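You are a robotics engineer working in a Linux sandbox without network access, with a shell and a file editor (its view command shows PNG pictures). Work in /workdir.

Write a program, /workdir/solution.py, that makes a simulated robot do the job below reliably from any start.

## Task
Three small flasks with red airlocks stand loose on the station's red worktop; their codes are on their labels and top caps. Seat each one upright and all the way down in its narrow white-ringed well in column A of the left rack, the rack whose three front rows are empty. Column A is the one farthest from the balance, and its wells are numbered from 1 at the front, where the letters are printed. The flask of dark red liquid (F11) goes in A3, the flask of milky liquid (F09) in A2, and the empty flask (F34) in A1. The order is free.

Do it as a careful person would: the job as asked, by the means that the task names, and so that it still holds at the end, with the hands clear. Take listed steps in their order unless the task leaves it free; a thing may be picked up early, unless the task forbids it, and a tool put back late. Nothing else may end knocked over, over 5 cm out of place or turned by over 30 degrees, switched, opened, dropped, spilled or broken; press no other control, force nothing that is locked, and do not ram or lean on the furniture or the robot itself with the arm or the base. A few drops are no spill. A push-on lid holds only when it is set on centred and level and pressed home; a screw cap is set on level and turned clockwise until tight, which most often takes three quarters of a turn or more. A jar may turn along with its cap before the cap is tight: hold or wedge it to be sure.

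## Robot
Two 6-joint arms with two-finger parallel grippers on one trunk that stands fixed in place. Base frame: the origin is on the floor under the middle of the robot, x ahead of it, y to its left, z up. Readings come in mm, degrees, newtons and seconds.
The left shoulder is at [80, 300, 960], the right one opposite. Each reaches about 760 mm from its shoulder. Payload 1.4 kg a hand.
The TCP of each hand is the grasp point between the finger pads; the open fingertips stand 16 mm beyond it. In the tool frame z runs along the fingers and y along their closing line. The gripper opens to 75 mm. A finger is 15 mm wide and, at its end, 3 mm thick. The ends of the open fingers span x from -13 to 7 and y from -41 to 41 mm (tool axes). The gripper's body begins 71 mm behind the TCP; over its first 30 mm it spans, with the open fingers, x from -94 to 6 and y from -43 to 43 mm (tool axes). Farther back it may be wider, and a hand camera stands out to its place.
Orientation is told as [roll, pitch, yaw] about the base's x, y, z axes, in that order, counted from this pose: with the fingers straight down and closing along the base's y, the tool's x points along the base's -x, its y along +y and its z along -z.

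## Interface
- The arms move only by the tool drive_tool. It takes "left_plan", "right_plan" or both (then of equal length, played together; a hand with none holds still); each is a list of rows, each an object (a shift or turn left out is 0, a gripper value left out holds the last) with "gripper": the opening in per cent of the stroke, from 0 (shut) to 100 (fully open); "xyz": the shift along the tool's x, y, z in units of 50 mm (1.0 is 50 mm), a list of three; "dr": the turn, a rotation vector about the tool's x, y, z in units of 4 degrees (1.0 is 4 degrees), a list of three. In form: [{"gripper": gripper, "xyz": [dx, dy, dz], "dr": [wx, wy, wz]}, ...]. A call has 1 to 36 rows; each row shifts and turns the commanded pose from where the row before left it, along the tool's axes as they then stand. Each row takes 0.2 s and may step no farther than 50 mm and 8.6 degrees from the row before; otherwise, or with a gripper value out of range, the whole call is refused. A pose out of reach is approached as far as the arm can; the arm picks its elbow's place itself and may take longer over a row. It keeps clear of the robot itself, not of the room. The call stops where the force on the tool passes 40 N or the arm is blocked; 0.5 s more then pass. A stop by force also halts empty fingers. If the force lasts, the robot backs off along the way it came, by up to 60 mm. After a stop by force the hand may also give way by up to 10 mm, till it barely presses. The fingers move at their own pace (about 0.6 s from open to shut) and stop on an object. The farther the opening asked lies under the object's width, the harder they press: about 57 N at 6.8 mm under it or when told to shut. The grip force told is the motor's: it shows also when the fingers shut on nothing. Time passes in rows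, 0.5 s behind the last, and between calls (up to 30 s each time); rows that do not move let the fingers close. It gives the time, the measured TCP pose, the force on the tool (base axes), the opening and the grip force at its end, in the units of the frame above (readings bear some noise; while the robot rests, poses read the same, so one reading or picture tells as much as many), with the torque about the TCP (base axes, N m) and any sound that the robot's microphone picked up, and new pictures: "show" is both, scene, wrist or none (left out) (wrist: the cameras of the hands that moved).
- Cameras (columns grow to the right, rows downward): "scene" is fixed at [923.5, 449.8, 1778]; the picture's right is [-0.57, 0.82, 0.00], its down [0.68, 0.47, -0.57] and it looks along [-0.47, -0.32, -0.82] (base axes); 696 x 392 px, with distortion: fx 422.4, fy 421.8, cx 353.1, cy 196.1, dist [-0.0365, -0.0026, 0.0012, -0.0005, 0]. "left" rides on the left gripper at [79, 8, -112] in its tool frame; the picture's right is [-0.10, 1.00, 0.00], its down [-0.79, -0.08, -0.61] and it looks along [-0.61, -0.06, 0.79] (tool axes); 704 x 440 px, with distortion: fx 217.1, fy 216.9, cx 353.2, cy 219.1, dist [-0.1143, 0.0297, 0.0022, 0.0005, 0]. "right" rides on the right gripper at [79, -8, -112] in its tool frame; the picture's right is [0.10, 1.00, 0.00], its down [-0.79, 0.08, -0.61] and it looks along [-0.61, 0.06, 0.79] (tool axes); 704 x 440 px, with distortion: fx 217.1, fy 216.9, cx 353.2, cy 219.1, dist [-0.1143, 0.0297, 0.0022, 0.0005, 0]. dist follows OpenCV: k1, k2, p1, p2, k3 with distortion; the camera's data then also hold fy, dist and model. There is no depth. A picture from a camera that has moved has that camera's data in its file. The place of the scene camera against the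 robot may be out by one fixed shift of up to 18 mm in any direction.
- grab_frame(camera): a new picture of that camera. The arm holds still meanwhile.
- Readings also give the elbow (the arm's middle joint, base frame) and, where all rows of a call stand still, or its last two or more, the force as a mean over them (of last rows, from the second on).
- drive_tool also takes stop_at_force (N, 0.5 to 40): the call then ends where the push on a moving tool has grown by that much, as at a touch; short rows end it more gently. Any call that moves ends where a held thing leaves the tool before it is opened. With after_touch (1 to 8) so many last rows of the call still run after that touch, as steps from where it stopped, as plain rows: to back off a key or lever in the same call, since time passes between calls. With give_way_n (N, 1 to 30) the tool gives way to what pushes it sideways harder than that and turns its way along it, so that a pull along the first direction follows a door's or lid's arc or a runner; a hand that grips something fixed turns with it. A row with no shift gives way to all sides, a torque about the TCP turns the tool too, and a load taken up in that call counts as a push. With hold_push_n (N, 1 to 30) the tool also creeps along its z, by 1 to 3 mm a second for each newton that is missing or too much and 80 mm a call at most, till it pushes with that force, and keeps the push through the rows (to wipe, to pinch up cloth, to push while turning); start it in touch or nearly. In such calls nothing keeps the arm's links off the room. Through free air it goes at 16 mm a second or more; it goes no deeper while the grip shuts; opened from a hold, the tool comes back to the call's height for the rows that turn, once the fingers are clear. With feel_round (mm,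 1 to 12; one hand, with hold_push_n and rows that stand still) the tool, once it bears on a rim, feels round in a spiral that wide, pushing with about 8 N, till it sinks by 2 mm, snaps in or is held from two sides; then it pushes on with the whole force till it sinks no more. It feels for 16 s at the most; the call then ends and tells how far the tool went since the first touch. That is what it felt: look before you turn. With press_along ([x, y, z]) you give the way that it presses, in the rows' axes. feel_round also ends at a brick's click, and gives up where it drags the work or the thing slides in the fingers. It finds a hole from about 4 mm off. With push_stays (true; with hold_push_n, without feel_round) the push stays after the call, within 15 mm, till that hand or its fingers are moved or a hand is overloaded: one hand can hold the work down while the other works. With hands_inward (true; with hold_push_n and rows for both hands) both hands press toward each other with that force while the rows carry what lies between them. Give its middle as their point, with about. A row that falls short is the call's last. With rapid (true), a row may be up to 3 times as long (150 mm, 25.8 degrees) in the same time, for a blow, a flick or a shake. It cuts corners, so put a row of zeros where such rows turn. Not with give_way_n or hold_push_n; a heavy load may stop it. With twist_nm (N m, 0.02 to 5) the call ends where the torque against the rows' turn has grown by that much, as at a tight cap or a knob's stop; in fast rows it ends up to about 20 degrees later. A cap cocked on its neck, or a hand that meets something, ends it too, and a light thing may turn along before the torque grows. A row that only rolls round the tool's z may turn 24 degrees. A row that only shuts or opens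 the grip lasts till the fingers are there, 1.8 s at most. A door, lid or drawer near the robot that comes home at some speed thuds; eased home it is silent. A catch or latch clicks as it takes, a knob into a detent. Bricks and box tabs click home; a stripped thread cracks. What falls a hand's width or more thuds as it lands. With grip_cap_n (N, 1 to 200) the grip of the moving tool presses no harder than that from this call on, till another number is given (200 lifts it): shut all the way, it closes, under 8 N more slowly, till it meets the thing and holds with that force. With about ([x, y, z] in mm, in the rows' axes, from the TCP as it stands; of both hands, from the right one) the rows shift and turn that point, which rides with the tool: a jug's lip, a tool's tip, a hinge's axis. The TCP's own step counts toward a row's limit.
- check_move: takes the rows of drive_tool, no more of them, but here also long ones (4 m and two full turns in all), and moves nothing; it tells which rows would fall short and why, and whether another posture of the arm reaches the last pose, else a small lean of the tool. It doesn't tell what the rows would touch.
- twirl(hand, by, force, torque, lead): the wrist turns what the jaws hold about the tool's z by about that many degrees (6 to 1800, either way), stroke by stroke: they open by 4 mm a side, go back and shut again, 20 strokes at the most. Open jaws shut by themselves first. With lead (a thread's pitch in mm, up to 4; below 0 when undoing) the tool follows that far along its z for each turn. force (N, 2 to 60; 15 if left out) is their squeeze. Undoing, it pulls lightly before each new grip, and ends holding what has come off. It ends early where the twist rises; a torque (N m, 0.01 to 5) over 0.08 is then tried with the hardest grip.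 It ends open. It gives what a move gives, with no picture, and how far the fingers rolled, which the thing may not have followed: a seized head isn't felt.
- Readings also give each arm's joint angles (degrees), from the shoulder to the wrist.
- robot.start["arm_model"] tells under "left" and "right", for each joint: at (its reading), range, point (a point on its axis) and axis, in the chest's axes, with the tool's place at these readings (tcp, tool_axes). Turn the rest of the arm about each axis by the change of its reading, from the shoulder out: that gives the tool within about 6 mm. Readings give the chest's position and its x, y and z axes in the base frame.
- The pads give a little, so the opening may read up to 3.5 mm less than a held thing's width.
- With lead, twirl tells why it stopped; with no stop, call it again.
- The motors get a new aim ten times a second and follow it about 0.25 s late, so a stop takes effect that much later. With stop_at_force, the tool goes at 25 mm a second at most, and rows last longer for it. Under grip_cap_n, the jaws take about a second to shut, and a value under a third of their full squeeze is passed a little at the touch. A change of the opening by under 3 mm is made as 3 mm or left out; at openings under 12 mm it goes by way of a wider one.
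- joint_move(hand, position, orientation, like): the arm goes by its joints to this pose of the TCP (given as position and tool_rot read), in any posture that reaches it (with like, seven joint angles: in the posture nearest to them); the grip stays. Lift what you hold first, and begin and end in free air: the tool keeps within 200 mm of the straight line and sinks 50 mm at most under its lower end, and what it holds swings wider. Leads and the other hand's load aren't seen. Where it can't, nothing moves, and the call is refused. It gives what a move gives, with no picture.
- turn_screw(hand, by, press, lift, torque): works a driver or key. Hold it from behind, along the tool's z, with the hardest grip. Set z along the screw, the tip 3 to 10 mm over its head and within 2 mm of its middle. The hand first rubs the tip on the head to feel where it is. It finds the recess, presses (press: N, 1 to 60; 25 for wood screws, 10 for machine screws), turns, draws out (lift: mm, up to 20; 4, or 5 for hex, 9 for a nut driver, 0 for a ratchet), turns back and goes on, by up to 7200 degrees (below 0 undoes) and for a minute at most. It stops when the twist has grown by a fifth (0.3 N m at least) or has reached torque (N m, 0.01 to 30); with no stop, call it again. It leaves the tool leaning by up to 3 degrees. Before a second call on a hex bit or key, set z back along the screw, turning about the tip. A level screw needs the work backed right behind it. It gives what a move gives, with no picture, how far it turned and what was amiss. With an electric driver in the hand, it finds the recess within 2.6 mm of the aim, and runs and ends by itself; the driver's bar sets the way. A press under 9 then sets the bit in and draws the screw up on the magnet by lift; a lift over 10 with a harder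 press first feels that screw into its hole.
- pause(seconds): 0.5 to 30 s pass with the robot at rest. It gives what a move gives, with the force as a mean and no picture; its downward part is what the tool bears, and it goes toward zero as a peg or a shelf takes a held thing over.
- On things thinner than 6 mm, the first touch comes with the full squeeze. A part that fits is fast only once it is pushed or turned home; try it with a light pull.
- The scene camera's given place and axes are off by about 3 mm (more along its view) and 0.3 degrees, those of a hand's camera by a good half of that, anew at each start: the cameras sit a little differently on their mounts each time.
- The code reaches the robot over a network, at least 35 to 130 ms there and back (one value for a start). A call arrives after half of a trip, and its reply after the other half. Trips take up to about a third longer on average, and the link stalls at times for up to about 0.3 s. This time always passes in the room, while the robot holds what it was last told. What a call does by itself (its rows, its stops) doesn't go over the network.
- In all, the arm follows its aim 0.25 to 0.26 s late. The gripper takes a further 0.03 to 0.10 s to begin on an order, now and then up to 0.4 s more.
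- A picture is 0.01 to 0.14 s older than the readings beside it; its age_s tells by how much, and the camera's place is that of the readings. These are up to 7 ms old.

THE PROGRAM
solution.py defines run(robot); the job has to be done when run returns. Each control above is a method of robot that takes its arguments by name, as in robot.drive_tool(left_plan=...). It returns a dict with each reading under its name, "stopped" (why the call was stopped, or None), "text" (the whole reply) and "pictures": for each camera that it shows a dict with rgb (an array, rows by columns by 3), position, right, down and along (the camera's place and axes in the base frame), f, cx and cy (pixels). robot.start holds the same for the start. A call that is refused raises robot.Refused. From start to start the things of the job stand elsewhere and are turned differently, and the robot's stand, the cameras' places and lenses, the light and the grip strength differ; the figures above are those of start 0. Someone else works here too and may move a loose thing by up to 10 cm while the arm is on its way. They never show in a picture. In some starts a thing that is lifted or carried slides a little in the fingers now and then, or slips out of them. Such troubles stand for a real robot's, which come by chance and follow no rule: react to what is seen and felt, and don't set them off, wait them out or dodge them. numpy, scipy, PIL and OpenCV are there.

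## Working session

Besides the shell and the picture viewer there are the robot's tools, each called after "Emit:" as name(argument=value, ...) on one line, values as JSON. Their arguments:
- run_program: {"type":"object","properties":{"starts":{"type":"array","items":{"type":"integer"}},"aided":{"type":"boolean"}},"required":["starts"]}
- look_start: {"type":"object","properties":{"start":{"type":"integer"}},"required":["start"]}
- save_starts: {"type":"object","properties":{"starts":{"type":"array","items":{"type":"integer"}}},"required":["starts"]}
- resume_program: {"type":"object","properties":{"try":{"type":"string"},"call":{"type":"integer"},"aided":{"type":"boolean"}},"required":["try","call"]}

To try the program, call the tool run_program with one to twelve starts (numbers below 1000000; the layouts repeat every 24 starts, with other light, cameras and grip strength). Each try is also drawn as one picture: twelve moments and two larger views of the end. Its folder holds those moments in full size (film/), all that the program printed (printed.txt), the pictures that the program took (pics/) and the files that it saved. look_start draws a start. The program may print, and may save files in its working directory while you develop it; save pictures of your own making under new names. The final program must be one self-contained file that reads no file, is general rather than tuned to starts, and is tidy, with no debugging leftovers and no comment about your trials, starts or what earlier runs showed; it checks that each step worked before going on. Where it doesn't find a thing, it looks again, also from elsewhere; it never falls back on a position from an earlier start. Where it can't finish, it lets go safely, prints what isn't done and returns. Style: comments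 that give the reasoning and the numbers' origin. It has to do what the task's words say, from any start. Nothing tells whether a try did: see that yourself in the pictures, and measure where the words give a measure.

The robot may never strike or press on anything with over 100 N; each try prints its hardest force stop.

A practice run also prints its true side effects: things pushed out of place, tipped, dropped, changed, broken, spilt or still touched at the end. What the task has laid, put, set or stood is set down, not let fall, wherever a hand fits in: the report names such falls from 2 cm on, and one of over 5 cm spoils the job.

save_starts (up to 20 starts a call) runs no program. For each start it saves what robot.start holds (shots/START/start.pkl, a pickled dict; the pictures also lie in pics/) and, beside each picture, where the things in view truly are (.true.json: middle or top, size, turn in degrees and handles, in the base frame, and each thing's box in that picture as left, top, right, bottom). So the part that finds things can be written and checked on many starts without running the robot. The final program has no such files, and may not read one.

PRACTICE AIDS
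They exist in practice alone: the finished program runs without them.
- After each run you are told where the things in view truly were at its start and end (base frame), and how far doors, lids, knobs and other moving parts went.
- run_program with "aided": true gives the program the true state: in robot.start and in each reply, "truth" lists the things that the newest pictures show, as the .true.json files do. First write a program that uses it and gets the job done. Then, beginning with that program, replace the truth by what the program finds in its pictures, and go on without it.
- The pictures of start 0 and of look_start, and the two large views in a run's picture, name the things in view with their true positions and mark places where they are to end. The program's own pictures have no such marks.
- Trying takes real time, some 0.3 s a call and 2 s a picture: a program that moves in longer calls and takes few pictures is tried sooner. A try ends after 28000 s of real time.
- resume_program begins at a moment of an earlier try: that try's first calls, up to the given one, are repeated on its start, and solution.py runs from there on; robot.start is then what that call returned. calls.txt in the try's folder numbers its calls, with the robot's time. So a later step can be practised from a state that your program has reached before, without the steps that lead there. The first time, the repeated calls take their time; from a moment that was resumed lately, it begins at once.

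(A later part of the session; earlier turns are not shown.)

Emit:
run_program(starts=[2,3,4,5,6,7,8,9], aided=true)

```text
start 2: the program ran to its end; ended at 216 s after 144 calls; force stops 0; side effects: none; picture: runs/016_start2/film.png
truly, at the start (base frame, mm): small fermentation flask middle [543.0, -49.0, 939.0], turned -64.0 degrees; small fermentation flask middle [424.0, 9.0, 939.0], turned -109.0 degrees; small fermentation flask middle [291.0, 165.0, 939.0], turned -165.0 degrees; airlock middle [294.0, 154.0, 1041.0], turned -165.0 degrees; left rack cable middle [500.0, 433.0, 907.0]; vent cap middle [294.0, 154.0, 1076.0], turned -165.0 degrees; airlock middle [553.0, -44.0, 1041.0], turned -64.0 degrees; airlock middle [435.0, 5.0, 1044.0], turned -109.0 degrees; vent cap middle [553.0, -44.0, 1077.0], turned -64.0 degrees; vent cap middle [435.0, 5.0, 1082.0], turned -109.0 degrees
truly, at the end (base frame, mm): small fermentation flask middle [665.0, 419.0, 972.0], turned 18.0 degrees; small fermentation flask middle [588.0, 363.0, 972.0], turned -73.0 degrees; small fermentation flask middle [528.0, 311.0, 972.0], turned -134.0 degrees; left rack well A1 top [533.0, 304.0, 893.0], turned -45.0 degrees; vent cap middle [536.0, 303.0, 1109.0], turned -134.0 degrees; airlock middle [536.0, 303.0, 1074.0], turned -134.0 degrees; vent cap middle [599.0, 367.0, 1115.0], turned -73.0 degrees; airlock middle [599.0, 367.0, 1077.0], turned -73.0 degrees; left coolant valve middle [416.0, 390.0, 890.0], turned to 0.0 degrees (shut 0.0, open 90.0); left rack cable middle [500.0, 433.0, 907.0]; vent cap middle [662.0, 430.0, 1110.0], turned 18.0 degrees; airlock middle [662.0, 430.0, 1074.0], turned 18.0 degrees; vent cap middle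 [722.0, 492.0, 1113.0], turned 158.0 degrees; airlock middle [722.0, 492.0, 1076.0], turned 158.0 degrees
truly, parts that move: left coolant valve turns from 0 (shut) to 90 (open) degrees: 0 at the start, 0 to 0 on the way, 0 at the end; balance tare key slides from 0 (shut) to 2 (open) mm: -0 at the start, -0 to -0 on the way, -0 at the end; balance power key slides from 0 (shut) to 2 (open) mm: -0 at the start, -0 to -0 on the way, -0 at the end

start 3: the program ran to its end; ended at 198 s after 127 calls; force stops 0; side effects: none; picture: runs/016_start3/film.png
truly, at the start (base frame, mm): small fermentation flask middle [619.0, 14.0, 939.0], turned -57.0 degrees; small fermentation flask middle [502.0, 44.0, 939.0], turned -8.0 degrees; left rack well A2 top [596.0, 367.0, 893.0], turned -45.0 degrees; small fermentation flask middle [429.0, 166.0, 939.0], turned 65.0 degrees; left rack well A1 top [533.0, 304.0, 893.0], turned -45.0 degrees; airlock middle [419.0, 170.0, 1041.0], turned 65.0 degrees; left rack cable middle [500.0, 433.0, 907.0]; vent cap middle [419.0, 170.0, 1076.0], turned 65.0 degrees; airlock middle [503.0, 55.0, 1044.0], turned -8.0 degrees; vent cap middle [503.0, 55.0, 1082.0], turned -8.0 degrees; airlock middle [629.0, 21.0, 1041.0], turned -57.0 degrees; vent cap middle [629.0, 21.0, 1077.0], turned -57.0 degrees
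truly, at the end (base frame, mm): small fermentation flask middle [664.0, 418.0, 972.0], turned 11.0 degrees; small fermentation flask middle [602.0, 356.0, 972.0], turned 17.0 degrees; small fermentation flask middle [547.0, 304.0, 972.0], turned 85.0 degrees; left rack well A1 top [533.0, 304.0, 893.0], turned -45.0 degrees; vent cap middle [536.0, 305.0, 1109.0], turned 85.0 degrees; airlock middle [536.0, 305.0, 1074.0], turned 85.0 degrees; vent cap middle [599.0, 367.0, 1115.0], turned 17.0 degrees; airlock middle [599.0, 367.0, 1077.0], turned 17.0 degrees; left coolant valve middle [416.0, 390.0, 890.0], turned to 0.0 degrees (shut 0.0, open 90.0); left rack cable middle [500.0, 433.0, 907.0]; vent cap middle [662.0, 429.0, 1110.0], turned 11.0 degrees; airlock middle [662.0, 429.0, 1074.0], turned 11.0 degrees; vent cap middle [722.0, 492.0, 1113.0], turned 158.0 degrees
truly, parts that move: left coolant valve turns from 0 (shut) to 90 (open) degrees: 0 at the start, 0 to 0 on the way, 0 at the end; balance tare key slides from 0 (shut) to 2 (open) mm: -0 at the start, -0 to -0 on the way, -0 at the end; balance power key slides from 0 (shut) to 2 (open) mm: -0 at the start, -0 to -0 on the way, -0 at the end

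start 4: the program ran to its end; ended at 194 s after 121 calls; force stops 0; side effects: flask ra4/cap is still touched; picture: runs/016_start4/film.png
truly, at the start (base frame, mm): small fermentation flask middle [577.0, -110.0, 939.0], turned 77.0 degrees; small fermentation flask middle [517.0, -7.0, 939.0], turned 159.0 degrees; left rack well A2 top [596.0, 367.0, 893.0], turned -45.0 degrees; small fermentation flask middle [295.0, 162.0, 939.0], turned 16.0 degrees; left rack well A1 top [533.0, 304.0, 893.0], turned -45.0 degrees; airlock middle [292.0, 173.0, 1041.0], turned 16.0 degrees; vent cap middle [292.0, 173.0, 1076.0], turned 16.0 degrees; left rack cable middle [500.0, 433.0, 907.0]; airlock middle [566.0, -107.0, 1041.0], turned 77.0 degrees; vent cap middle [566.0, -107.0, 1077.0], turned 77.0 degrees; airlock middle [513.0, -18.0, 1044.0], turned 159.0 degrees; vent cap middle [513.0, -18.0, 1082.0], turned 159.0 degrees
truly, at the end (base frame, mm): small fermentation flask middle [576.0, -112.0, 969.0], turned 76.0 degrees; small fermentation flask middle [595.0, 377.0, 972.0], turned -159.0 degrees; small fermentation flask middle [295.0, 162.0, 939.0], turned 16.0 degrees; left rack well A1 top [533.0, 304.0, 893.0], turned -45.0 degrees; airlock middle [567.0, -110.0, 1071.0], turned 76.0 degrees; vent cap middle [567.0, -111.0, 1106.0], turned 76.0 degrees; balance tare key middle [905.0, -85.0, 916.0], slid to -0.0 (shut 0.0, open 2.0); balance power key middle [929.0, -105.0, 928.0], slid to -0.0 (shut 0.0, open 2.0); airlock middle [292.0, 173.0, 1041.0], turned 16.0 degrees; vent cap middle [292.0, 173.0, 1076.0], turned 16.0 degrees
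truly, parts that move: left coolant valve turns from 0 (shut) to 90 (open) degrees: 0 at the start, 0 to 0 on the way, 0 at the end; balance tare key slides from 0 (shut) to 2 (open) mm: -0 at the start, -0 to -0 on the way, -0 at the end; balance power key slides from 0 (shut) to 2 (open) mm: -0 at the start, -0 to -0 on the way, -0 at the end
not all loose flasks are seen
not all loose flasks are seen
no free way for the hand

start 5: the program ran to its end; ended at 234 s after 148 calls; force stops 0; side effects: none; picture: runs/016_start5/film.png
truly, at the start (base frame, mm): small fermentation flask middle [537.0, -116.0, 939.0], turned 111.0 degrees; small fermentation flask middle [543.0, 127.0, 939.0], turned -75.0 degrees; left rack well A2 top [596.0, 367.0, 893.0], turned -45.0 degrees; small fermentation flask middle [306.0, 130.0, 939.0], turned -2.0 degrees; left rack well A1 top [533.0, 304.0, 893.0], turned -45.0 degrees; airlock middle [306.0, 141.0, 1041.0], turned -2.0 degrees; left rack cable middle [500.0, 433.0, 907.0]; vent cap middle [306.0, 141.0, 1076.0], turned -2.0 degrees; airlock middle [526.0, -120.0, 1041.0], turned 111.0 degrees; vent cap middle [526.0, -120.0, 1077.0], turned 111.0 degrees; airlock middle [554.0, 130.0, 1044.0], turned -75.0 degrees; vent cap middle [554.0, 130.0, 1082.0], turned -75.0 degrees
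truly, at the end (base frame, mm): small fermentation flask middle [665.0, 441.0, 972.0], turned 166.0 degrees; small fermentation flask middle [590.0, 360.0, 972.0], turned -49.0 degrees; small fermentation flask middle [542.0, 295.0, 972.0], turned 30.0 degrees; left rack well A1 top [533.0, 304.0, 893.0], turned -45.0 degrees; vent cap middle [536.0, 304.0, 1109.0], turned 30.0 degrees; airlock middle [536.0, 304.0, 1074.0], turned 30.0 degrees; vent cap middle [599.0, 367.0, 1115.0], turned -49.0 degrees; airlock middle [599.0, 367.0, 1077.0], turned -49.0 degrees; left coolant valve middle [416.0, 390.0, 890.0], turned to 0.0 degrees (shut 0.0, open 90.0); left rack cable middle [500.0, 433.0, 907.0]; vent cap middle [662.0, 430.0, 1110.0], turned 166.0 degrees; airlock middle [662.0, 430.0, 1074.0], turned 166.0 degrees
truly, parts that move: left coolant valve turns from 0 (shut) to 90 (open) degrees: 0 at the start, 0 to 0 on the way, 0 at the end; balance power key slides from 0 (shut) to 2 (open) mm: -0 at the start, -0 to -0 on the way, -0 at the end; balance tare key slides from 0 (shut) to 2 (open) mm: -0 at the start, -0 to -0 on the way, -0 at the end

start 6: the program ran to its end; ended at 210 s after 142 calls; force stops 0; side effects: spare small1/vent is still touched; picture: runs/016_start6/film.png
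truly, at the start (base frame, mm): small fermentation flask middle [485.0, -76.0, 939.0], turned -17.0 degrees; small fermentation flask middle [463.0, 129.0, 939.0], turned -72.0 degrees; small fermentation flask middle [379.0, 256.0, 939.0], turned -143.0 degrees; left coolant valve middle [416.0, 390.0, 890.0], turned to 0.0 degrees (shut 0.0, open 90.0); left rack cable middle [500.0, 433.0, 907.0]; airlock middle [385.0, 247.0, 1041.0], turned -143.0 degrees; vent cap middle [385.0, 247.0, 1076.0], turned -143.0 degrees; airlock middle [488.0, -65.0, 1041.0], turned -17.0 degrees; vent cap middle [488.0, -65.0, 1077.0], turned -17.0 degrees; airlock middle [474.0, 133.0, 1044.0], turned -72.0 degrees; vent cap middle [474.0, 133.0, 1082.0], turned -72.0 degrees
truly, at the end (base frame, mm): small fermentation flask middle [667.0, 419.0, 972.0], turned 36.0 degrees; small fermentation flask middle [589.0, 359.0, 972.0], turned -52.0 degrees; small fermentation flask middle [379.0, 256.0, 940.0], turned -143.0 degrees; left rack well A1 top [533.0, 304.0, 893.0], turned -45.0 degrees; airlock middle [386.0, 248.0, 1041.0], turned -143.0 degrees; vent cap middle [386.0, 248.0, 1076.0], turned -143.0 degrees; left coolant valve middle [416.0, 390.0, 890.0], turned to 0.0 degrees (shut 0.0, open 90.0); airlock middle [598.0, 366.0, 1077.0], turned -52.0 degrees; vent cap middle [598.0, 366.0, 1115.0], turned -52.0 degrees; left rack cable middle [500.0, 433.0, 907.0]; airlock middle [661.0, 428.0, 1074.0], turned 36.0 degrees; vent cap middle [661.0, 428.0, 1110.0], turned 36.0 degrees; airlock middle [722.0, 492.0, 1076.0], turned 158.0 degrees; vent cap middle [722.0, 492.0, 1113.0], turned 158.0 degrees; small fermentation flask middle [727.0, 503.0, 972.0],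 turned 158.0 degrees; airlock middle [785.0, 431.0, 1074.0], turned 153.0 degrees
truly, parts that move: left coolant valve turns from 0 (shut) to 90 (open) degrees: 0 at the start, 0 to 0 on the way, 0 at the end; balance tare key slides from 0 (shut) to 2 (open) mm: -0 at the start, -0 to -0 on the way, -0 at the end; balance power key slides from 0 (shut) to 2 (open) mm: -0 at the start, -0 to -0 on the way, -0 at the end
the fingers are not on the collar

start 7: the program ran to its end; ended at 192 s after 124 calls; force stops 0; side effects: none; picture: runs/016_start7/film.png
truly, at the start (base frame, mm): small fermentation flask middle [549.0, -125.0, 939.0], turned -140.0 degrees; small fermentation flask middle [514.0, 125.0, 939.0], turned -68.0 degrees; small fermentation flask middle [368.0, 98.0, 939.0], turned -130.0 degrees; left rack well A1 top [533.0, 304.0, 893.0], turned -45.0 degrees; left coolant valve middle [416.0, 390.0, 890.0], turned to 0.0 degrees (shut 0.0, open 90.0); left rack cable middle [500.0, 433.0, 907.0]; airlock middle [376.0, 91.0, 1041.0], turned -130.0 degrees; airlock middle [556.0, -134.0, 1041.0], turned -140.0 degrees; vent cap middle [376.0, 91.0, 1076.0], turned -130.0 degrees; vent cap middle [556.0, -134.0, 1077.0], turned -140.0 degrees; airlock middle [525.0, 129.0, 1044.0], turned -68.0 degrees; vent cap middle [525.0, 129.0, 1082.0], turned -68.0 degrees
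truly, at the end (base frame, mm): small fermentation flask middle [651.0, 429.0, 972.0], turned -87.0 degrees; small fermentation flask middle [592.0, 357.0, 972.0], turned -41.0 degrees; small fermentation flask middle [525.0, 305.0, 972.0], turned -98.0 degrees; left rack well A1 top [533.0, 304.0, 893.0], turned -45.0 degrees; vent cap middle [536.0, 303.0, 1109.0], turned -98.0 degrees; airlock middle [536.0, 303.0, 1074.0], turned -98.0 degrees; vent cap middle [599.0, 365.0, 1115.0], turned -41.0 degrees; airlock middle [599.0, 365.0, 1077.0], turned -41.0 degrees; left coolant valve middle [416.0, 390.0, 890.0], turned to 0.0 degrees (shut 0.0, open 90.0); left rack cable middle [500.0, 433.0, 907.0]; vent cap middle [662.0, 430.0, 1110.0], turned -87.0 degrees; airlock middle [662.0, 430.0, 1074.0], turned -87.0 degrees
truly, parts that move: left coolant valve turns from 0 (shut) to 90 (open) degrees: 0 at the start, 0 to 0 on the way, 0 at the end; balance tare key slides from 0 (shut) to 2 (open) mm: -0 at the start, -0 to -0 on the way, -0 at the end; balance power key slides from 0 (shut) to 2 (open) mm: -0 at the start, -0 to -0 on the way, -0 at the end

start 8: the program ran to its end; ended at 260 s after 159 calls; force stops 0; side effects: none; picture: runs/016_start8/film.png
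truly, at the start (base frame, mm): small fermentation flask middle [607.0, -144.0, 939.0], turned 86.0 degrees; left rack well A3 top [659.0, 430.0, 893.0], turned -45.0 degrees; small fermentation flask middle [440.0, 99.0, 939.0], turned -153.0 degrees; left rack well A2 top [596.0, 367.0, 893.0], turned -45.0 degrees; small fermentation flask middle [352.0, 166.0, 939.0], turned -132.0 degrees; left coolant valve middle [416.0, 390.0, 890.0], turned to 0.0 degrees (shut 0.0, open 90.0); airlock middle [361.0, 158.0, 1041.0], turned -132.0 degrees; left rack cable middle [500.0, 433.0, 907.0]; vent cap middle [361.0, 158.0, 1076.0], turned -132.0 degrees; airlock middle [595.0, -143.0, 1041.0], turned 86.0 degrees; airlock middle [445.0, 89.0, 1044.0], turned -153.0 degrees; vent cap middle [595.0, -143.0, 1077.0], turned 86.0 degrees; vent cap middle [445.0, 89.0, 1082.0], turned -153.0 degrees
truly, at the end (base frame, mm): small fermentation flask middle [665.0, 439.0, 972.0], turned 138.0 degrees; left rack well A3 top [659.0, 430.0, 893.0], turned -45.0 degrees; small fermentation flask middle [589.0, 379.0, 972.0], turned -147.0 degrees; left rack well A2 top [596.0, 367.0, 893.0], turned -45.0 degrees; small fermentation flask middle [525.0, 307.0, 972.0], turned -107.0 degrees; left rack well A1 top [533.0, 304.0, 893.0], turned -45.0 degrees; vent cap middle [536.0, 304.0, 1109.0], turned -107.0 degrees; airlock middle [536.0, 304.0, 1074.0], turned -107.0 degrees; vent cap middle [596.0, 369.0, 1115.0], turned -147.0 degrees; airlock middle [596.0, 369.0, 1077.0], turned -147.0 degrees; left coolant valve middle [416.0, 390.0, 890.0], turned to 0.0 degrees (shut 0.0, open 90.0); left rack cable middle [500.0, 433.0, 907.0]; vent cap middle [658.0, 431.0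, 1110.0], turned 138.0 degrees; airlock middle [658.0, 431.0, 1074.0], turned 138.0 degrees
truly, parts that move: left coolant valve turns from 0 (shut) to 90 (open) degrees: 0 at the start, 0 to 0 on the way, 0 at the end; balance tare key slides from 0 (shut) to 2 (open) mm: -0 at the start, -0 to -0 on the way, -0 at the end; balance power key slides from 0 (shut) to 2 (open) mm: -0 at the start, -0 to -0 on the way, -0 at the end

start 9: the program ran to its end; ended at 202 s after 133 calls; force stops 0; side effects: none; picture: runs/016_start9/film.png
truly, at the start (base frame, mm): small fermentation flask middle [693.0, -27.0, 939.0], turned -44.0 degrees; left rack well A3 top [659.0, 430.0, 893.0], turned -45.0 degrees; small fermentation flask middle [430.0, -16.0, 939.0], turned -148.0 degrees; left rack well A2 top [596.0, 367.0, 893.0], turned -45.0 degrees; small fermentation flask middle [430.0, 201.0, 939.0], turned -171.0 degrees; left coolant valve middle [416.0, 390.0, 890.0], turned to 0.0 degrees (shut 0.0, open 90.0); airlock middle [432.0, 190.0, 1041.0], turned -171.0 degrees; left rack cable middle [500.0, 433.0, 907.0]; vent cap middle [432.0, 190.0, 1076.0], turned -171.0 degrees; airlock middle [436.0, -25.0, 1044.0], turned -148.0 degrees; vent cap middle [436.0, -25.0, 1082.0], turned -148.0 degrees; airlock middle [701.0, -19.0, 1041.0], turned -44.0 degrees
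truly, at the end (base frame, mm): small fermentation flask middle [658.0, 417.0, 972.0], turned -6.0 degrees; small fermentation flask middle [588.0, 367.0, 972.0], turned -99.0 degrees; small fermentation flask middle [530.0, 313.0, 972.0], turned -153.0 degrees; left rack well A1 top [533.0, 304.0, 893.0], turned -45.0 degrees; vent cap middle [535.0, 303.0, 1109.0], turned -153.0 degrees; airlock middle [535.0, 303.0, 1074.0], turned -153.0 degrees; vent cap middle [599.0, 365.0, 1115.0], turned -99.0 degrees; airlock middle [599.0, 365.0, 1077.0], turned -99.0 degrees; left coolant valve middle [416.0, 390.0, 890.0], turned to 0.0 degrees (shut 0.0, open 90.0); left rack cable middle [500.0, 433.0, 907.0]; vent cap middle [660.0, 428.0, 1110.0], turned -6.0 degrees; airlock middle [660.0, 428.0, 1074.0], turned -6.0 degrees
truly, parts that move: left coolant valve turns from 0 (shut) to 90 (open) degrees: 0 at the start, 0 to 0 on the way, 0 at the end; balance tare key slides from 0 (shut) to 2 (open) mm: -0 at the start, -0 to -0 on the way, -0 at the end; balance power key slides from 0 (shut) to 2 (open) mm: -0 at the start, -0 to -0 on the way, -0 at the end; balance test key slides from 0 (shut) to 2 (open) mm: -0 at the start, -0 to -0 on the way, -0 at the end
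```

```bash
cd /workdir; wc -l dev/parts/*; cat dev/parts/1_head.py dev/parts/2_vision.py
```

```text
  215 dev/parts/1_head.py
  191 dev/parts/2_vision.py
  101 dev/parts/3_flasks.py
  145 dev/parts/4_plan.py
  146 dev/parts/5_arm.py
  212 dev/parts/6_job.py
 1010 total
"""Seat three loose flasks in column A of the left rack.

The arms' readings are off by degrees, and a well leaves only 3 mm around a flask.  So everything
is measured against the rack: the rings of its wells tell where a hand camera truly is, and these
sightings calibrate the arm.  A flask is gripped from the side by the red collar of its airlock,
carried upright, and lowered into its well by feel.

Lengths are in mm and angles in degrees.  Places are given in the rack's frame: the origin is on
the floor under well A1, x runs along column A toward the back, y to the left, z up.  A pose is a
4 x 4 matrix.  A stance is an unrolled hand pose: (x, y, z, heading, pitch below the horizontal).
"""
import itertools
from collections import namedtuple

import cv2
import numpy as np
from scipy.optimize import least_squares
from scipy.spatial.transform import Rotation

# The job: the row of column A, counted from 0, that each flask belongs in.
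ROWS = {"F11": 2, "F09": 1, "F34": 0}

# The station, as measured in pictures and by touch.
TABLE_Z = 860.0
WELL_FLOOR_Z = 893.0
PLATE_Z = 949.5                 # the rack's top; a foot that misses its well comes to rest here
ROW_PITCH, COLUMN_PITCH = 89.0, 89.35
WORKTOP = np.array([[-420.0, -620.0], [-85.0, 220.0]])      # where loose flasks are looked for

# A flask's parts as (radius, bottom, top), with heights over its foot.  The vent caps of the
# three flasks sit up to 6 mm apart in height; CAP is their mean.
BODY = (29.0, 0.0, 118.0)
PORT = (52.0, 75.0, 105.0)      # a side port sticks out this far, in any direction
COLLAR = (22.2, 140.4, 164.4)
CAP = (16.1, 208.0, 229.5)
GRIP_HEIGHT = 152.5             # the middle of the collar

X, Y, Z = np.eye(3)
RANDOM = np.random.default_rng(0)


class Trouble(Exception):
    """A step did not work out."""


# ---------------------------------------------------------------------------------------- poses

def rigid(place=(0, 0, 0), axes=np.eye(3)):
    """Pose from a place and a rotation matrix.  Like all pose helpers, it takes arrays of them."""
    place = np.asarray(place, float)
    pose = np.zeros(np.broadcast_shapes(place.shape[:-1], axes.shape[:-2]) + (4, 4))
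    pose[..., :3, :3], pose[..., :3, 3], pose[..., 3, 3] = axes, place, 1
    return pose


def twist(change):
    """Pose from six numbers: a shift and a rotation vector."""
    change = np.asarray(change, float)
    axes = Rotation.from_rotvec(change.reshape(-1, 6)[:, 3:], degrees=True).as_matrix()
    return rigid(change[..., :3], axes.reshape(change.shape[:-1] + (3, 3)))


def between(first, second):
    """The six numbers that lead from the first pose to the second, in the first one's axes."""
    step = np.linalg.inv(first) @ second
    turn = Rotation.from_matrix(step[..., :3, :3].reshape(-1, 3, 3)).as_rotvec(degrees=True)
    return np.concatenate([step[..., :3, 3], turn.reshape(step.shape[:-2] + (3,))], -1)


def spin(axis, angle):
    turn = np.multiply.outer(angle, axis)
    return twist(np.concatenate([0 * turn, turn], -1))


def carry(pose, points):
    """Points (n, 3) given in a pose's frame, in the frame around it."""
    return points @ np.swapaxes(pose[..., :3, :3], -1, -2) + pose[..., None, :3, 3]


def hand_pose(stance):
    stance = np.asarray(stance, float)
    return rigid(stance[..., :3]) @ spin(Z, stance[..., 3]) @ spin(Y, 90 + stance[..., 4])


def stance_of(pose):
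    heading = np.degrees(np.arctan2(-pose[0, 1], pose[1, 1]))
    return np.r_[pose[:3, 3], heading, np.degrees(np.arctan2(-pose[2, 2], pose[:3, 2] @ level(heading)))]


def unit(vectors):
    return vectors / (np.linalg.norm(vectors, axis=-1, keepdims=True) + 1e-9)


def level(angle):
    """Horizontal unit vectors with these headings."""
    angle = np.radians(angle)
    return np.stack([np.cos(angle), np.sin(angle), 0 * angle], -1)


def well(row, column=0):
    return np.array([row * ROW_PITCH, -column * COLUMN_PITCH, 0.0])


# ----------------------------------------------------------------------------------- kinematics

# Link lengths from robot.start["arm_model"].  The arm's own frame lies on its first axis at the
# shoulder's height.  The joints: swing, shoulder, elbow, wrist pitch, wrist yaw, roll.
ARM_ORIGIN = {"left": (60, 300, 960), "right": (60, -300, 960)}
SHOULDER, UPPER_ARM, FOREARM, WRIST = 20.0, 264.0, (-60.0, 0.0, 245.0), 74.0
TOOL = np.array([44.0, 0.0, 166.4])
JOINT_OFFSETS = np.array([0 * Z, SHOULDER * X, UPPER_ARM * Z, FOREARM, WRIST * Z, 0 * Z])
JOINT_AXES = np.array([Z, Y, Y, Y, X, Z])
ELBOW_KINK = np.degrees(np.arctan2(-FOREARM[0], FOREARM[2]))
# The joints' ranges, less a margin; the elbow stays 20 degrees short of straight, since the
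# drive follows poorly near full stretch.
JOINT_LOW = np.array([-100, -62, ELBOW_KINK + 20, -80, -70, -100])
JOINT_HIGH = np.array([100, 105, 160, 82, 70, 100])


def links(joints):
    """The frame behind each joint, in the arm's frame."""
    frames = [np.eye(4)]
    for offset, axis, angle in zip(JOINT_OFFSETS, JOINT_AXES, np.moveaxis(joints, -1, 0)):
        frames.append(frames[-1] @ rigid(offset) @ spin(axis, angle))
    return np.stack(frames[1:], -3)


def forward(joints):
    return links(joints)[..., -1, :, :] @ rigid(TOOL)


def levers(joints):
    """Each joint's lever arm, in metres, for a weight at the TCP that turns it forward."""
    frames = links(joints)
    axes = (frames[..., :3, :3] @ JOINT_AXES[..., None])[..., 0]
    to_tool = (frames[..., -1:, :, :] @ rigid(TOOL) - frames)[..., :3, 3]
    return -np.cross(axes, to_tool)[..., 2] / 1000


def inverse(pose):
    """The elbow-up joint angles for a pose; out of reach, the elbow comes out straight."""
    centre = pose[..., :3, 3] - pose[..., :3, :3] @ TOOL
    swing = np.arctan2(centre[..., 1], centre[..., 0])
    axes = (spin(Z, -np.degrees(swing)) @ pose)[..., :3, :3]
    slope = np.arctan2(axes[..., 0, 2], axes[..., 2, 2]) % (2 * np.pi)
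    out = np.hypot(centre[..., 0], centre[..., 1]) - SHOULDER - WRIST * np.sin(slope)
    up = centre[..., 2] - WRIST * np.cos(slope)
    fore = np.linalg.norm(FOREARM)
    bend = np.arccos(np.clip((out ** 2 + up ** 2 - UPPER_ARM ** 2 - fore ** 2)
                             / (2 * UPPER_ARM * fore), -1, 1))
    shoulder = np.arctan2(out, up) - np.arctan2(fore * np.sin(bend), UPPER_ARM + fore * np.cos(bend))
    elbow = bend + np.radians(ELBOW_KINK)
    return np.degrees(np.stack([swing, shoulder, elbow, slope - shoulder - elbow,
                                -np.arcsin(axes[..., 1, 2]),
                                np.arctan2(axes[..., 1, 0], axes[..., 1, 1])], -1))


class Calibration:
    """Where an arm truly is, given its readings, learned from sightings of the rack.

    The unknowns, six of each: the pose of the arm's frame, offsets of the joints, an offset of
    the tool, the joints' flex under the arm's own weight (per metre of lever) and their flex
    under a load (per newton metre).  SPREAD is the size expected of each.  This model explains
    the sightings to about SCATTER.
    """
    SPREAD = np.array([[30, 30, 10, 0.5, 0.5, 4], [2] * 6, [5, 5, 5, 2, 2, 2], [3] * 6,
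                       [0.5] * 6]).ravel()
    SCATTER = np.array([1.0, 1.0, 1.0, 0.15, 0.15, 0.15])

    def __init__(self, origin):
        self.origin = origin
        self.values = np.zeros(len(self.SPREAD))
        self.covariance = np.diag(self.SPREAD ** 2)
        self.sightings = []

    @property
    def frame(self):
        return self.origin @ twist(self.values[:6])

    def pose(self, joints, load=0.0, values=None):
        values = self.values if values is None else values
        frame, offset, tool, flex, give = np.split(values, 5, axis=-1)
        bent = joints + offset + levers(joints) * (flex + np.asarray(load)[..., None] * give)
        return self.origin @ twist(frame) @ forward(bent) @ twist(tool)

    def joints(self, pose, load=0.0):
        """The readings at which the tool truly has this pose."""
        _, offset, tool, flex, give = np.split(self.values, 5)
        joints = inverse(np.linalg.inv(self.frame) @ pose @ np.linalg.inv(twist(tool)))
        return joints - offset - levers(joints - offset) * (flex + load * give)

    def slopes(self, joints, load):
        """How the tool's pose (six numbers in its own axes) changes with each unknown."""
        nudged = self.values + 0.01 * np.eye(len(self.values))
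        return between(self.pose(joints, load), self.pose(joints, load, nudged)).T / 0.01

    def doubt(self, joints, load):
        slopes = self.slopes(joints, load)
        return slopes @ self.covariance @ slopes.T + np.diag(self.SCATTER ** 2)

    def learn(self, joints, load, pose, covariance):
        """Add a sighting and fit the unknowns anew; one that fits badly counts for less."""
        self.sightings.append((joints, load, pose,
                               np.linalg.inv(covariance + np.diag(self.SCATTER ** 2))))
        for turn in range(3):
            normal, pull = np.diag(self.SPREAD ** -2.0), -self.values / self.SPREAD ** 2
            for joints, load, pose, weight in self.sightings:
                miss, slopes = between(self.pose(joints, load), pose), self.slopes(joints, load)
                if turn:
                    weight = weight / (1 + miss @ weight @ miss / 25)
                normal += slopes.T @ weight @ slopes
                pull += slopes.T @ weight @ miss
            self.covariance = np.linalg.inv(normal)
            self.values = self.values + self.covariance @ pull


# --------------------------------------------------------------------------------------- vision

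class View:
    """A hand camera's picture.  `tool` is the best estimate of the hand's pose at that moment."""

    def __init__(self, picture, read_pose):
        axes = np.array([picture["right"], picture["down"], picture["along"]]).T
        camera = rigid(picture["position"], Rotation.from_matrix(axes).as_matrix())
        self.mount = np.linalg.inv(read_pose) @ camera
        self.tool = read_pose
        self.focal = np.array([picture["f"], picture["fy"]])
        self.centre = np.array([picture["cx"], picture["cy"]])
        self.lens = np.array(picture["dist"])
        self.rgb = cv2.GaussianBlur(np.asarray(picture["rgb"], np.float32), (0, 0), 0.6)
        self.red, self.green, blue = cv2.split(self.rgb)
        # About 0.55 on caps and collars, 0.3 on the orange-red worktop and 0 on anything grey,
        # whether the light is warm or cold.
        self.crimson = (self.red - 2 * self.green + blue) / (self.rgb.sum(2) + 8)

    @property
    def eye(self):
        return (self.tool @ self.mount)[:3, 3]

    def project(self, points, tool=None):
        """Pixels of these points, and which of them lie in the picture."""
        camera = (self.tool if tool is None else tool) @ self.mount
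        local = carry(np.linalg.inv(camera), points)
        depth = np.maximum(local[..., 2], 1.0)
        x, y = local[..., 0] / depth, local[..., 1] / depth
        square = np.minimum(x * x + y * y, 20)
        k1, k2, p1, p2, k3 = self.lens
        gain = 1 + square * (k1 + square * (k2 + square * k3))
        pixels = np.stack([x * gain + 2 * p1 * x * y + p2 * (square + 2 * x * x),
                           y * gain + 2 * p2 * x * y + p1 * (square + 2 * y * y)], -1)
        pixels = pixels * self.focal + self.centre
        inside = ((pixels > 2) & (pixels < np.array(self.red.shape[::-1]) - 3)).all(-1)
        return pixels, inside & (depth > 1)

    def rays(self, pixels):
        """Lines of sight through these pixels, in the camera's axes."""
        ideal = cv2.undistortPointsIter(((pixels - self.centre) / self.focal)[:, None], np.eye(3),
                                        self.lens, None, None, (cv2.TERM_CRITERIA_COUNT, 30, 0))
        return np.c_[ideal[:, 0], np.ones(len(pixels))]

    def snap(self, image, points, along, darker, reach):
        """Look for model edges in the picture, up to `reach` pixels from where they are expected.

        Each edge point has a direction `along` the edge and one toward its `darker` side.  Gives
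        the pixels found, the edges' normals, which were found and which lie in the picture.
        """
        pixels, inside = self.project(points)
        tangent = unit(self.project(points + along)[0] - pixels)
        normal = tangent[:, ::-1] * [-1, 1]
        normal *= np.sign(((self.project(points + darker)[0] - pixels) * normal).sum(1))[:, None]
        steps = np.arange(-reach - 1, reach + 1.1, 0.5)
        line = pixels[:, None] + steps[:, None] * normal[:, None]
        profile = sum(sample(image, line + side * tangent[:, None]) for side in (-1, 0, 1)) / 3
        drop, steps = profile[:, :-4] - profile[:, 4:], steps[2:-2]
        best = np.argmax((drop * np.exp(-0.8 * (steps / reach) ** 2))[:, 1:-1], 1) + 1
        before, peak, after = (drop[np.arange(len(best)), best + k] for k in (-1, 0, 1))
        offset = steps[best] + 0.25 * (before - after) / np.minimum(before - 2 * peak + after, -1e-6)
        offset -= 0.3                               # the bright side bleeds over an edge by this much
        found = inside & (peak >= before) & (peak >= after) & (peak > 5)    # 5: over the grain
        return pixels + offset[:, None] * normal, normal, found, inside


def sample(image, pixels):
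    """The image's values at these pixels, interpolated."""
    flat = pixels.reshape(-1, 2).astype(np.float32)
    grid = np.resize(flat, (len(flat) // 1024 + 1, 1024, 2))    # remap wants a picture's shape
    values = cv2.remap(image, grid, None, cv2.INTER_LINEAR, borderMode=cv2.BORDER_REPLICATE)
    return values.reshape((-1,) + image.shape[2:])[:len(flat)].reshape(pixels.shape[:-1] + image.shape[2:])


def fit_edges(misses, start, spread, reach):
    """Robust least squares on edge distances in pixels, with a prior of this spread around 0."""
    return least_squares(lambda x: np.r_[misses(x), x / spread], start, loss="cauchy",
                         f_scale=max(0.4, reach / 5), x_scale=spread, max_nfev=12)


# The rack's empty front rows.  Each ring shows four edges, given as (radius, height): its outer
# edge on the far and on the near side, its inner edge on the near side, and the lower end of its
# sleeve on the far side.
FRONT_WELLS = [(row, column) for row in range(3) for column in range(5)]
WHITE_RING = np.array([[43.6, 948.8], [43.7, 948.3], [32.9, 949.2], [31.9, 942.4]])
BEIGE_RING = np.array([[43.5, 949.2], [43.2, 947.1], [41.6, 949.8], [40.5, 930.4]])


def ring_edges(eye):
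    """The ring edges that can be seen from here: points, tangents and ways to the darker side."""
    outward = level(np.arange(0, 360, 9.0))
    centres = np.array([well(*place) for place in FRONT_WELLS])
    edges = []
    for centre, (_, column) in zip(centres, FRONT_WELLS):
        ring = BEIGE_RING if column else WHITE_RING
        for kind, (radius, height) in enumerate(ring):
            points = centre + radius * outward + height * Z
            sight = points - eye
            shown = ((sight * outward).sum(1) > 0) == (kind in (0, 3))
            if kind < 2:        # where two rings nearly touch, no red shows between them
                gaps = np.linalg.norm((points[:, None] - centres)[..., :2], axis=2)
                shown &= (gaps < 50).sum(1) == 1
            else:               # the line of sight has to pass both ends of the sleeve
                other_radius, other_height = ring[5 - kind]
                passes = points + sight * ((other_height - height) * 1.2 / sight[:, 2:])
                shown &= np.linalg.norm((passes - centre)[:, :2], axis=1) < other_radius
            edges.append(np.stack([points, np.cross(Z, outward),
                                   outward if kind < 2 else -outward])[:, shown])
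    return np.concatenate(edges, 1)


def rack_match(view, tools):
    """For each of these hand poses, how well the picture shows bright rings around dark holes."""
    outward = level(np.arange(0, 360, 60.0) + 15)
    rings = [well(*place) + (42 if place[1] else 38) * outward + (PLATE_Z - 2) * Z for place in FRONT_WELLS]
    holes = [well(*place) + 12 * outward[::2] + (PLATE_Z - 12) * Z for place in FRONT_WELLS]
    ring_pixels, inside = view.project(np.concatenate(rings), tools)
    bright = sample(np.sqrt(cv2.GaussianBlur(view.green, (0, 0), 1.2)), ring_pixels)
    dark = sample(np.sqrt(view.red), view.project(np.concatenate(holes), tools)[0])
    shape = (len(tools), len(FRONT_WELLS), -1)
    contrast = bright.reshape(shape).mean(2) - dark.reshape(shape).mean(2)
    # The white rings count double: they tell column A from the others.
    weights = np.array([1 if column else 2 for _, column in FRONT_WELLS])
    return (np.maximum(contrast, 0) * inside.reshape(shape).all(2)) @ weights


def sight_rack(view, doubt):
    """Measure the hand's pose from the rings, starting at view.tool with this covariance.

    Gives the pose, its covariance and the number of edge points that fit, or None.
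    """
    expected = view.tool
    centre, spread = np.zeros(6), doubt
    for count in (1500, 400, 400):                  # random search that narrows on its best
        tries = RANDOM.multivariate_normal(centre, spread, count)
        tries[0] = centre
        best = tries[np.argsort(-rack_match(view, expected @ twist(tries)))[:12]]
        centre, spread = best[0], np.cov(best.T) * 0.7 + spread * 0.03
    change, result = centre, None
    for reach in (4, 3, 2, 2, 2):
        view.tool = expected @ twist(change)
        points, along, darker = ring_edges(view.eye)
        pixels, normals, found, inside = view.snap(view.green, points, along, darker, reach)
        if found.sum() < 80:
            break

        def misses(x):
            return ((view.project(points, expected @ twist(x))[0] - pixels) * normals).sum(1)[found]

        fit = fit_edges(misses, change, np.array([30, 30, 30, 8, 8, 8]), reach)
        change, fitting = fit.x, (np.abs(fit.fun[:-6]) < 0.7).sum()
        # Neighbouring edge points err alike, so each is trusted to a pixel only.
        result = expected @ twist(change), np.linalg.inv(fit.jac.T @ fit.jac), fitting
        if fitting < max(70, 0.3 * inside.sum()):  # a wrong pose fits a quarter by chance
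            result = None
    view.tool = expected
    return result


def find_rack(view):
    """Measure the hand's pose with no idea of where the rack stands; gives what sight_rack gives.

    Dark spots with bright surroundings are tried in pairs as wells of column A, under all tilts
    by which the hand may be misread.
    """
    around = cv2.morphologyEx(view.red, cv2.MORPH_CLOSE, np.ones((31, 31)))
    count, labels, stats, spots = cv2.connectedComponentsWithStats(np.uint8(view.red < 0.4 * around))
    rim = cv2.dilate(view.green, np.ones((11, 11)))
    whiteness = [np.median(rim[labels == k]) * (k > 0 and 25 < stats[k, 4] < 5000) for k in range(count)]
    rays = view.rays(spots[np.argsort(whiteness)[::-1][:14]])
    read_pose, tools = view.tool, []
    for tilt in itertools.product(np.arange(-8.0, 8.5), repeat=2):
        tool = rigid(read_pose[:3, 3]) @ twist([0, 0, 0, *tilt, 0]) @ rigid(axes=read_pose[:3, :3])
        camera = tool @ view.mount
        ways = rays @ camera[:3, :3].T
        ways = ways[ways[:, 2] < -0.1]
        holes = camera[:3, 3] + ways * (PLATE_Z - 7 - camera[2, 3]) / ways[:, 2:]
        for near, far in itertools.permutations(holes, 2):
            heading = np.degrees(np.arctan2(far[1] - near[1], far[0] - near[0]))
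            for first, last in itertools.combinations(range(3), 2):
                if abs(np.linalg.norm(far - near) / (last - first) - ROW_PITCH) < 6 and abs(heading) < 100:
                    tools.append(rigid(well(first)) @ spin(Z, -heading) @ rigid(-near * [1, 1, 0]) @ tool)
    results = []
    if tools:
        for index in np.argsort(-rack_match(view, np.array(tools)))[:4]:
            view.tool = tools[index]
            results.append(sight_rack(view, np.diag([5, 5, 5, 1, 1, 1.0]) ** 2))
    view.tool = read_pose
    return max(filter(None, results), key=lambda result: result[2], default=None)
```

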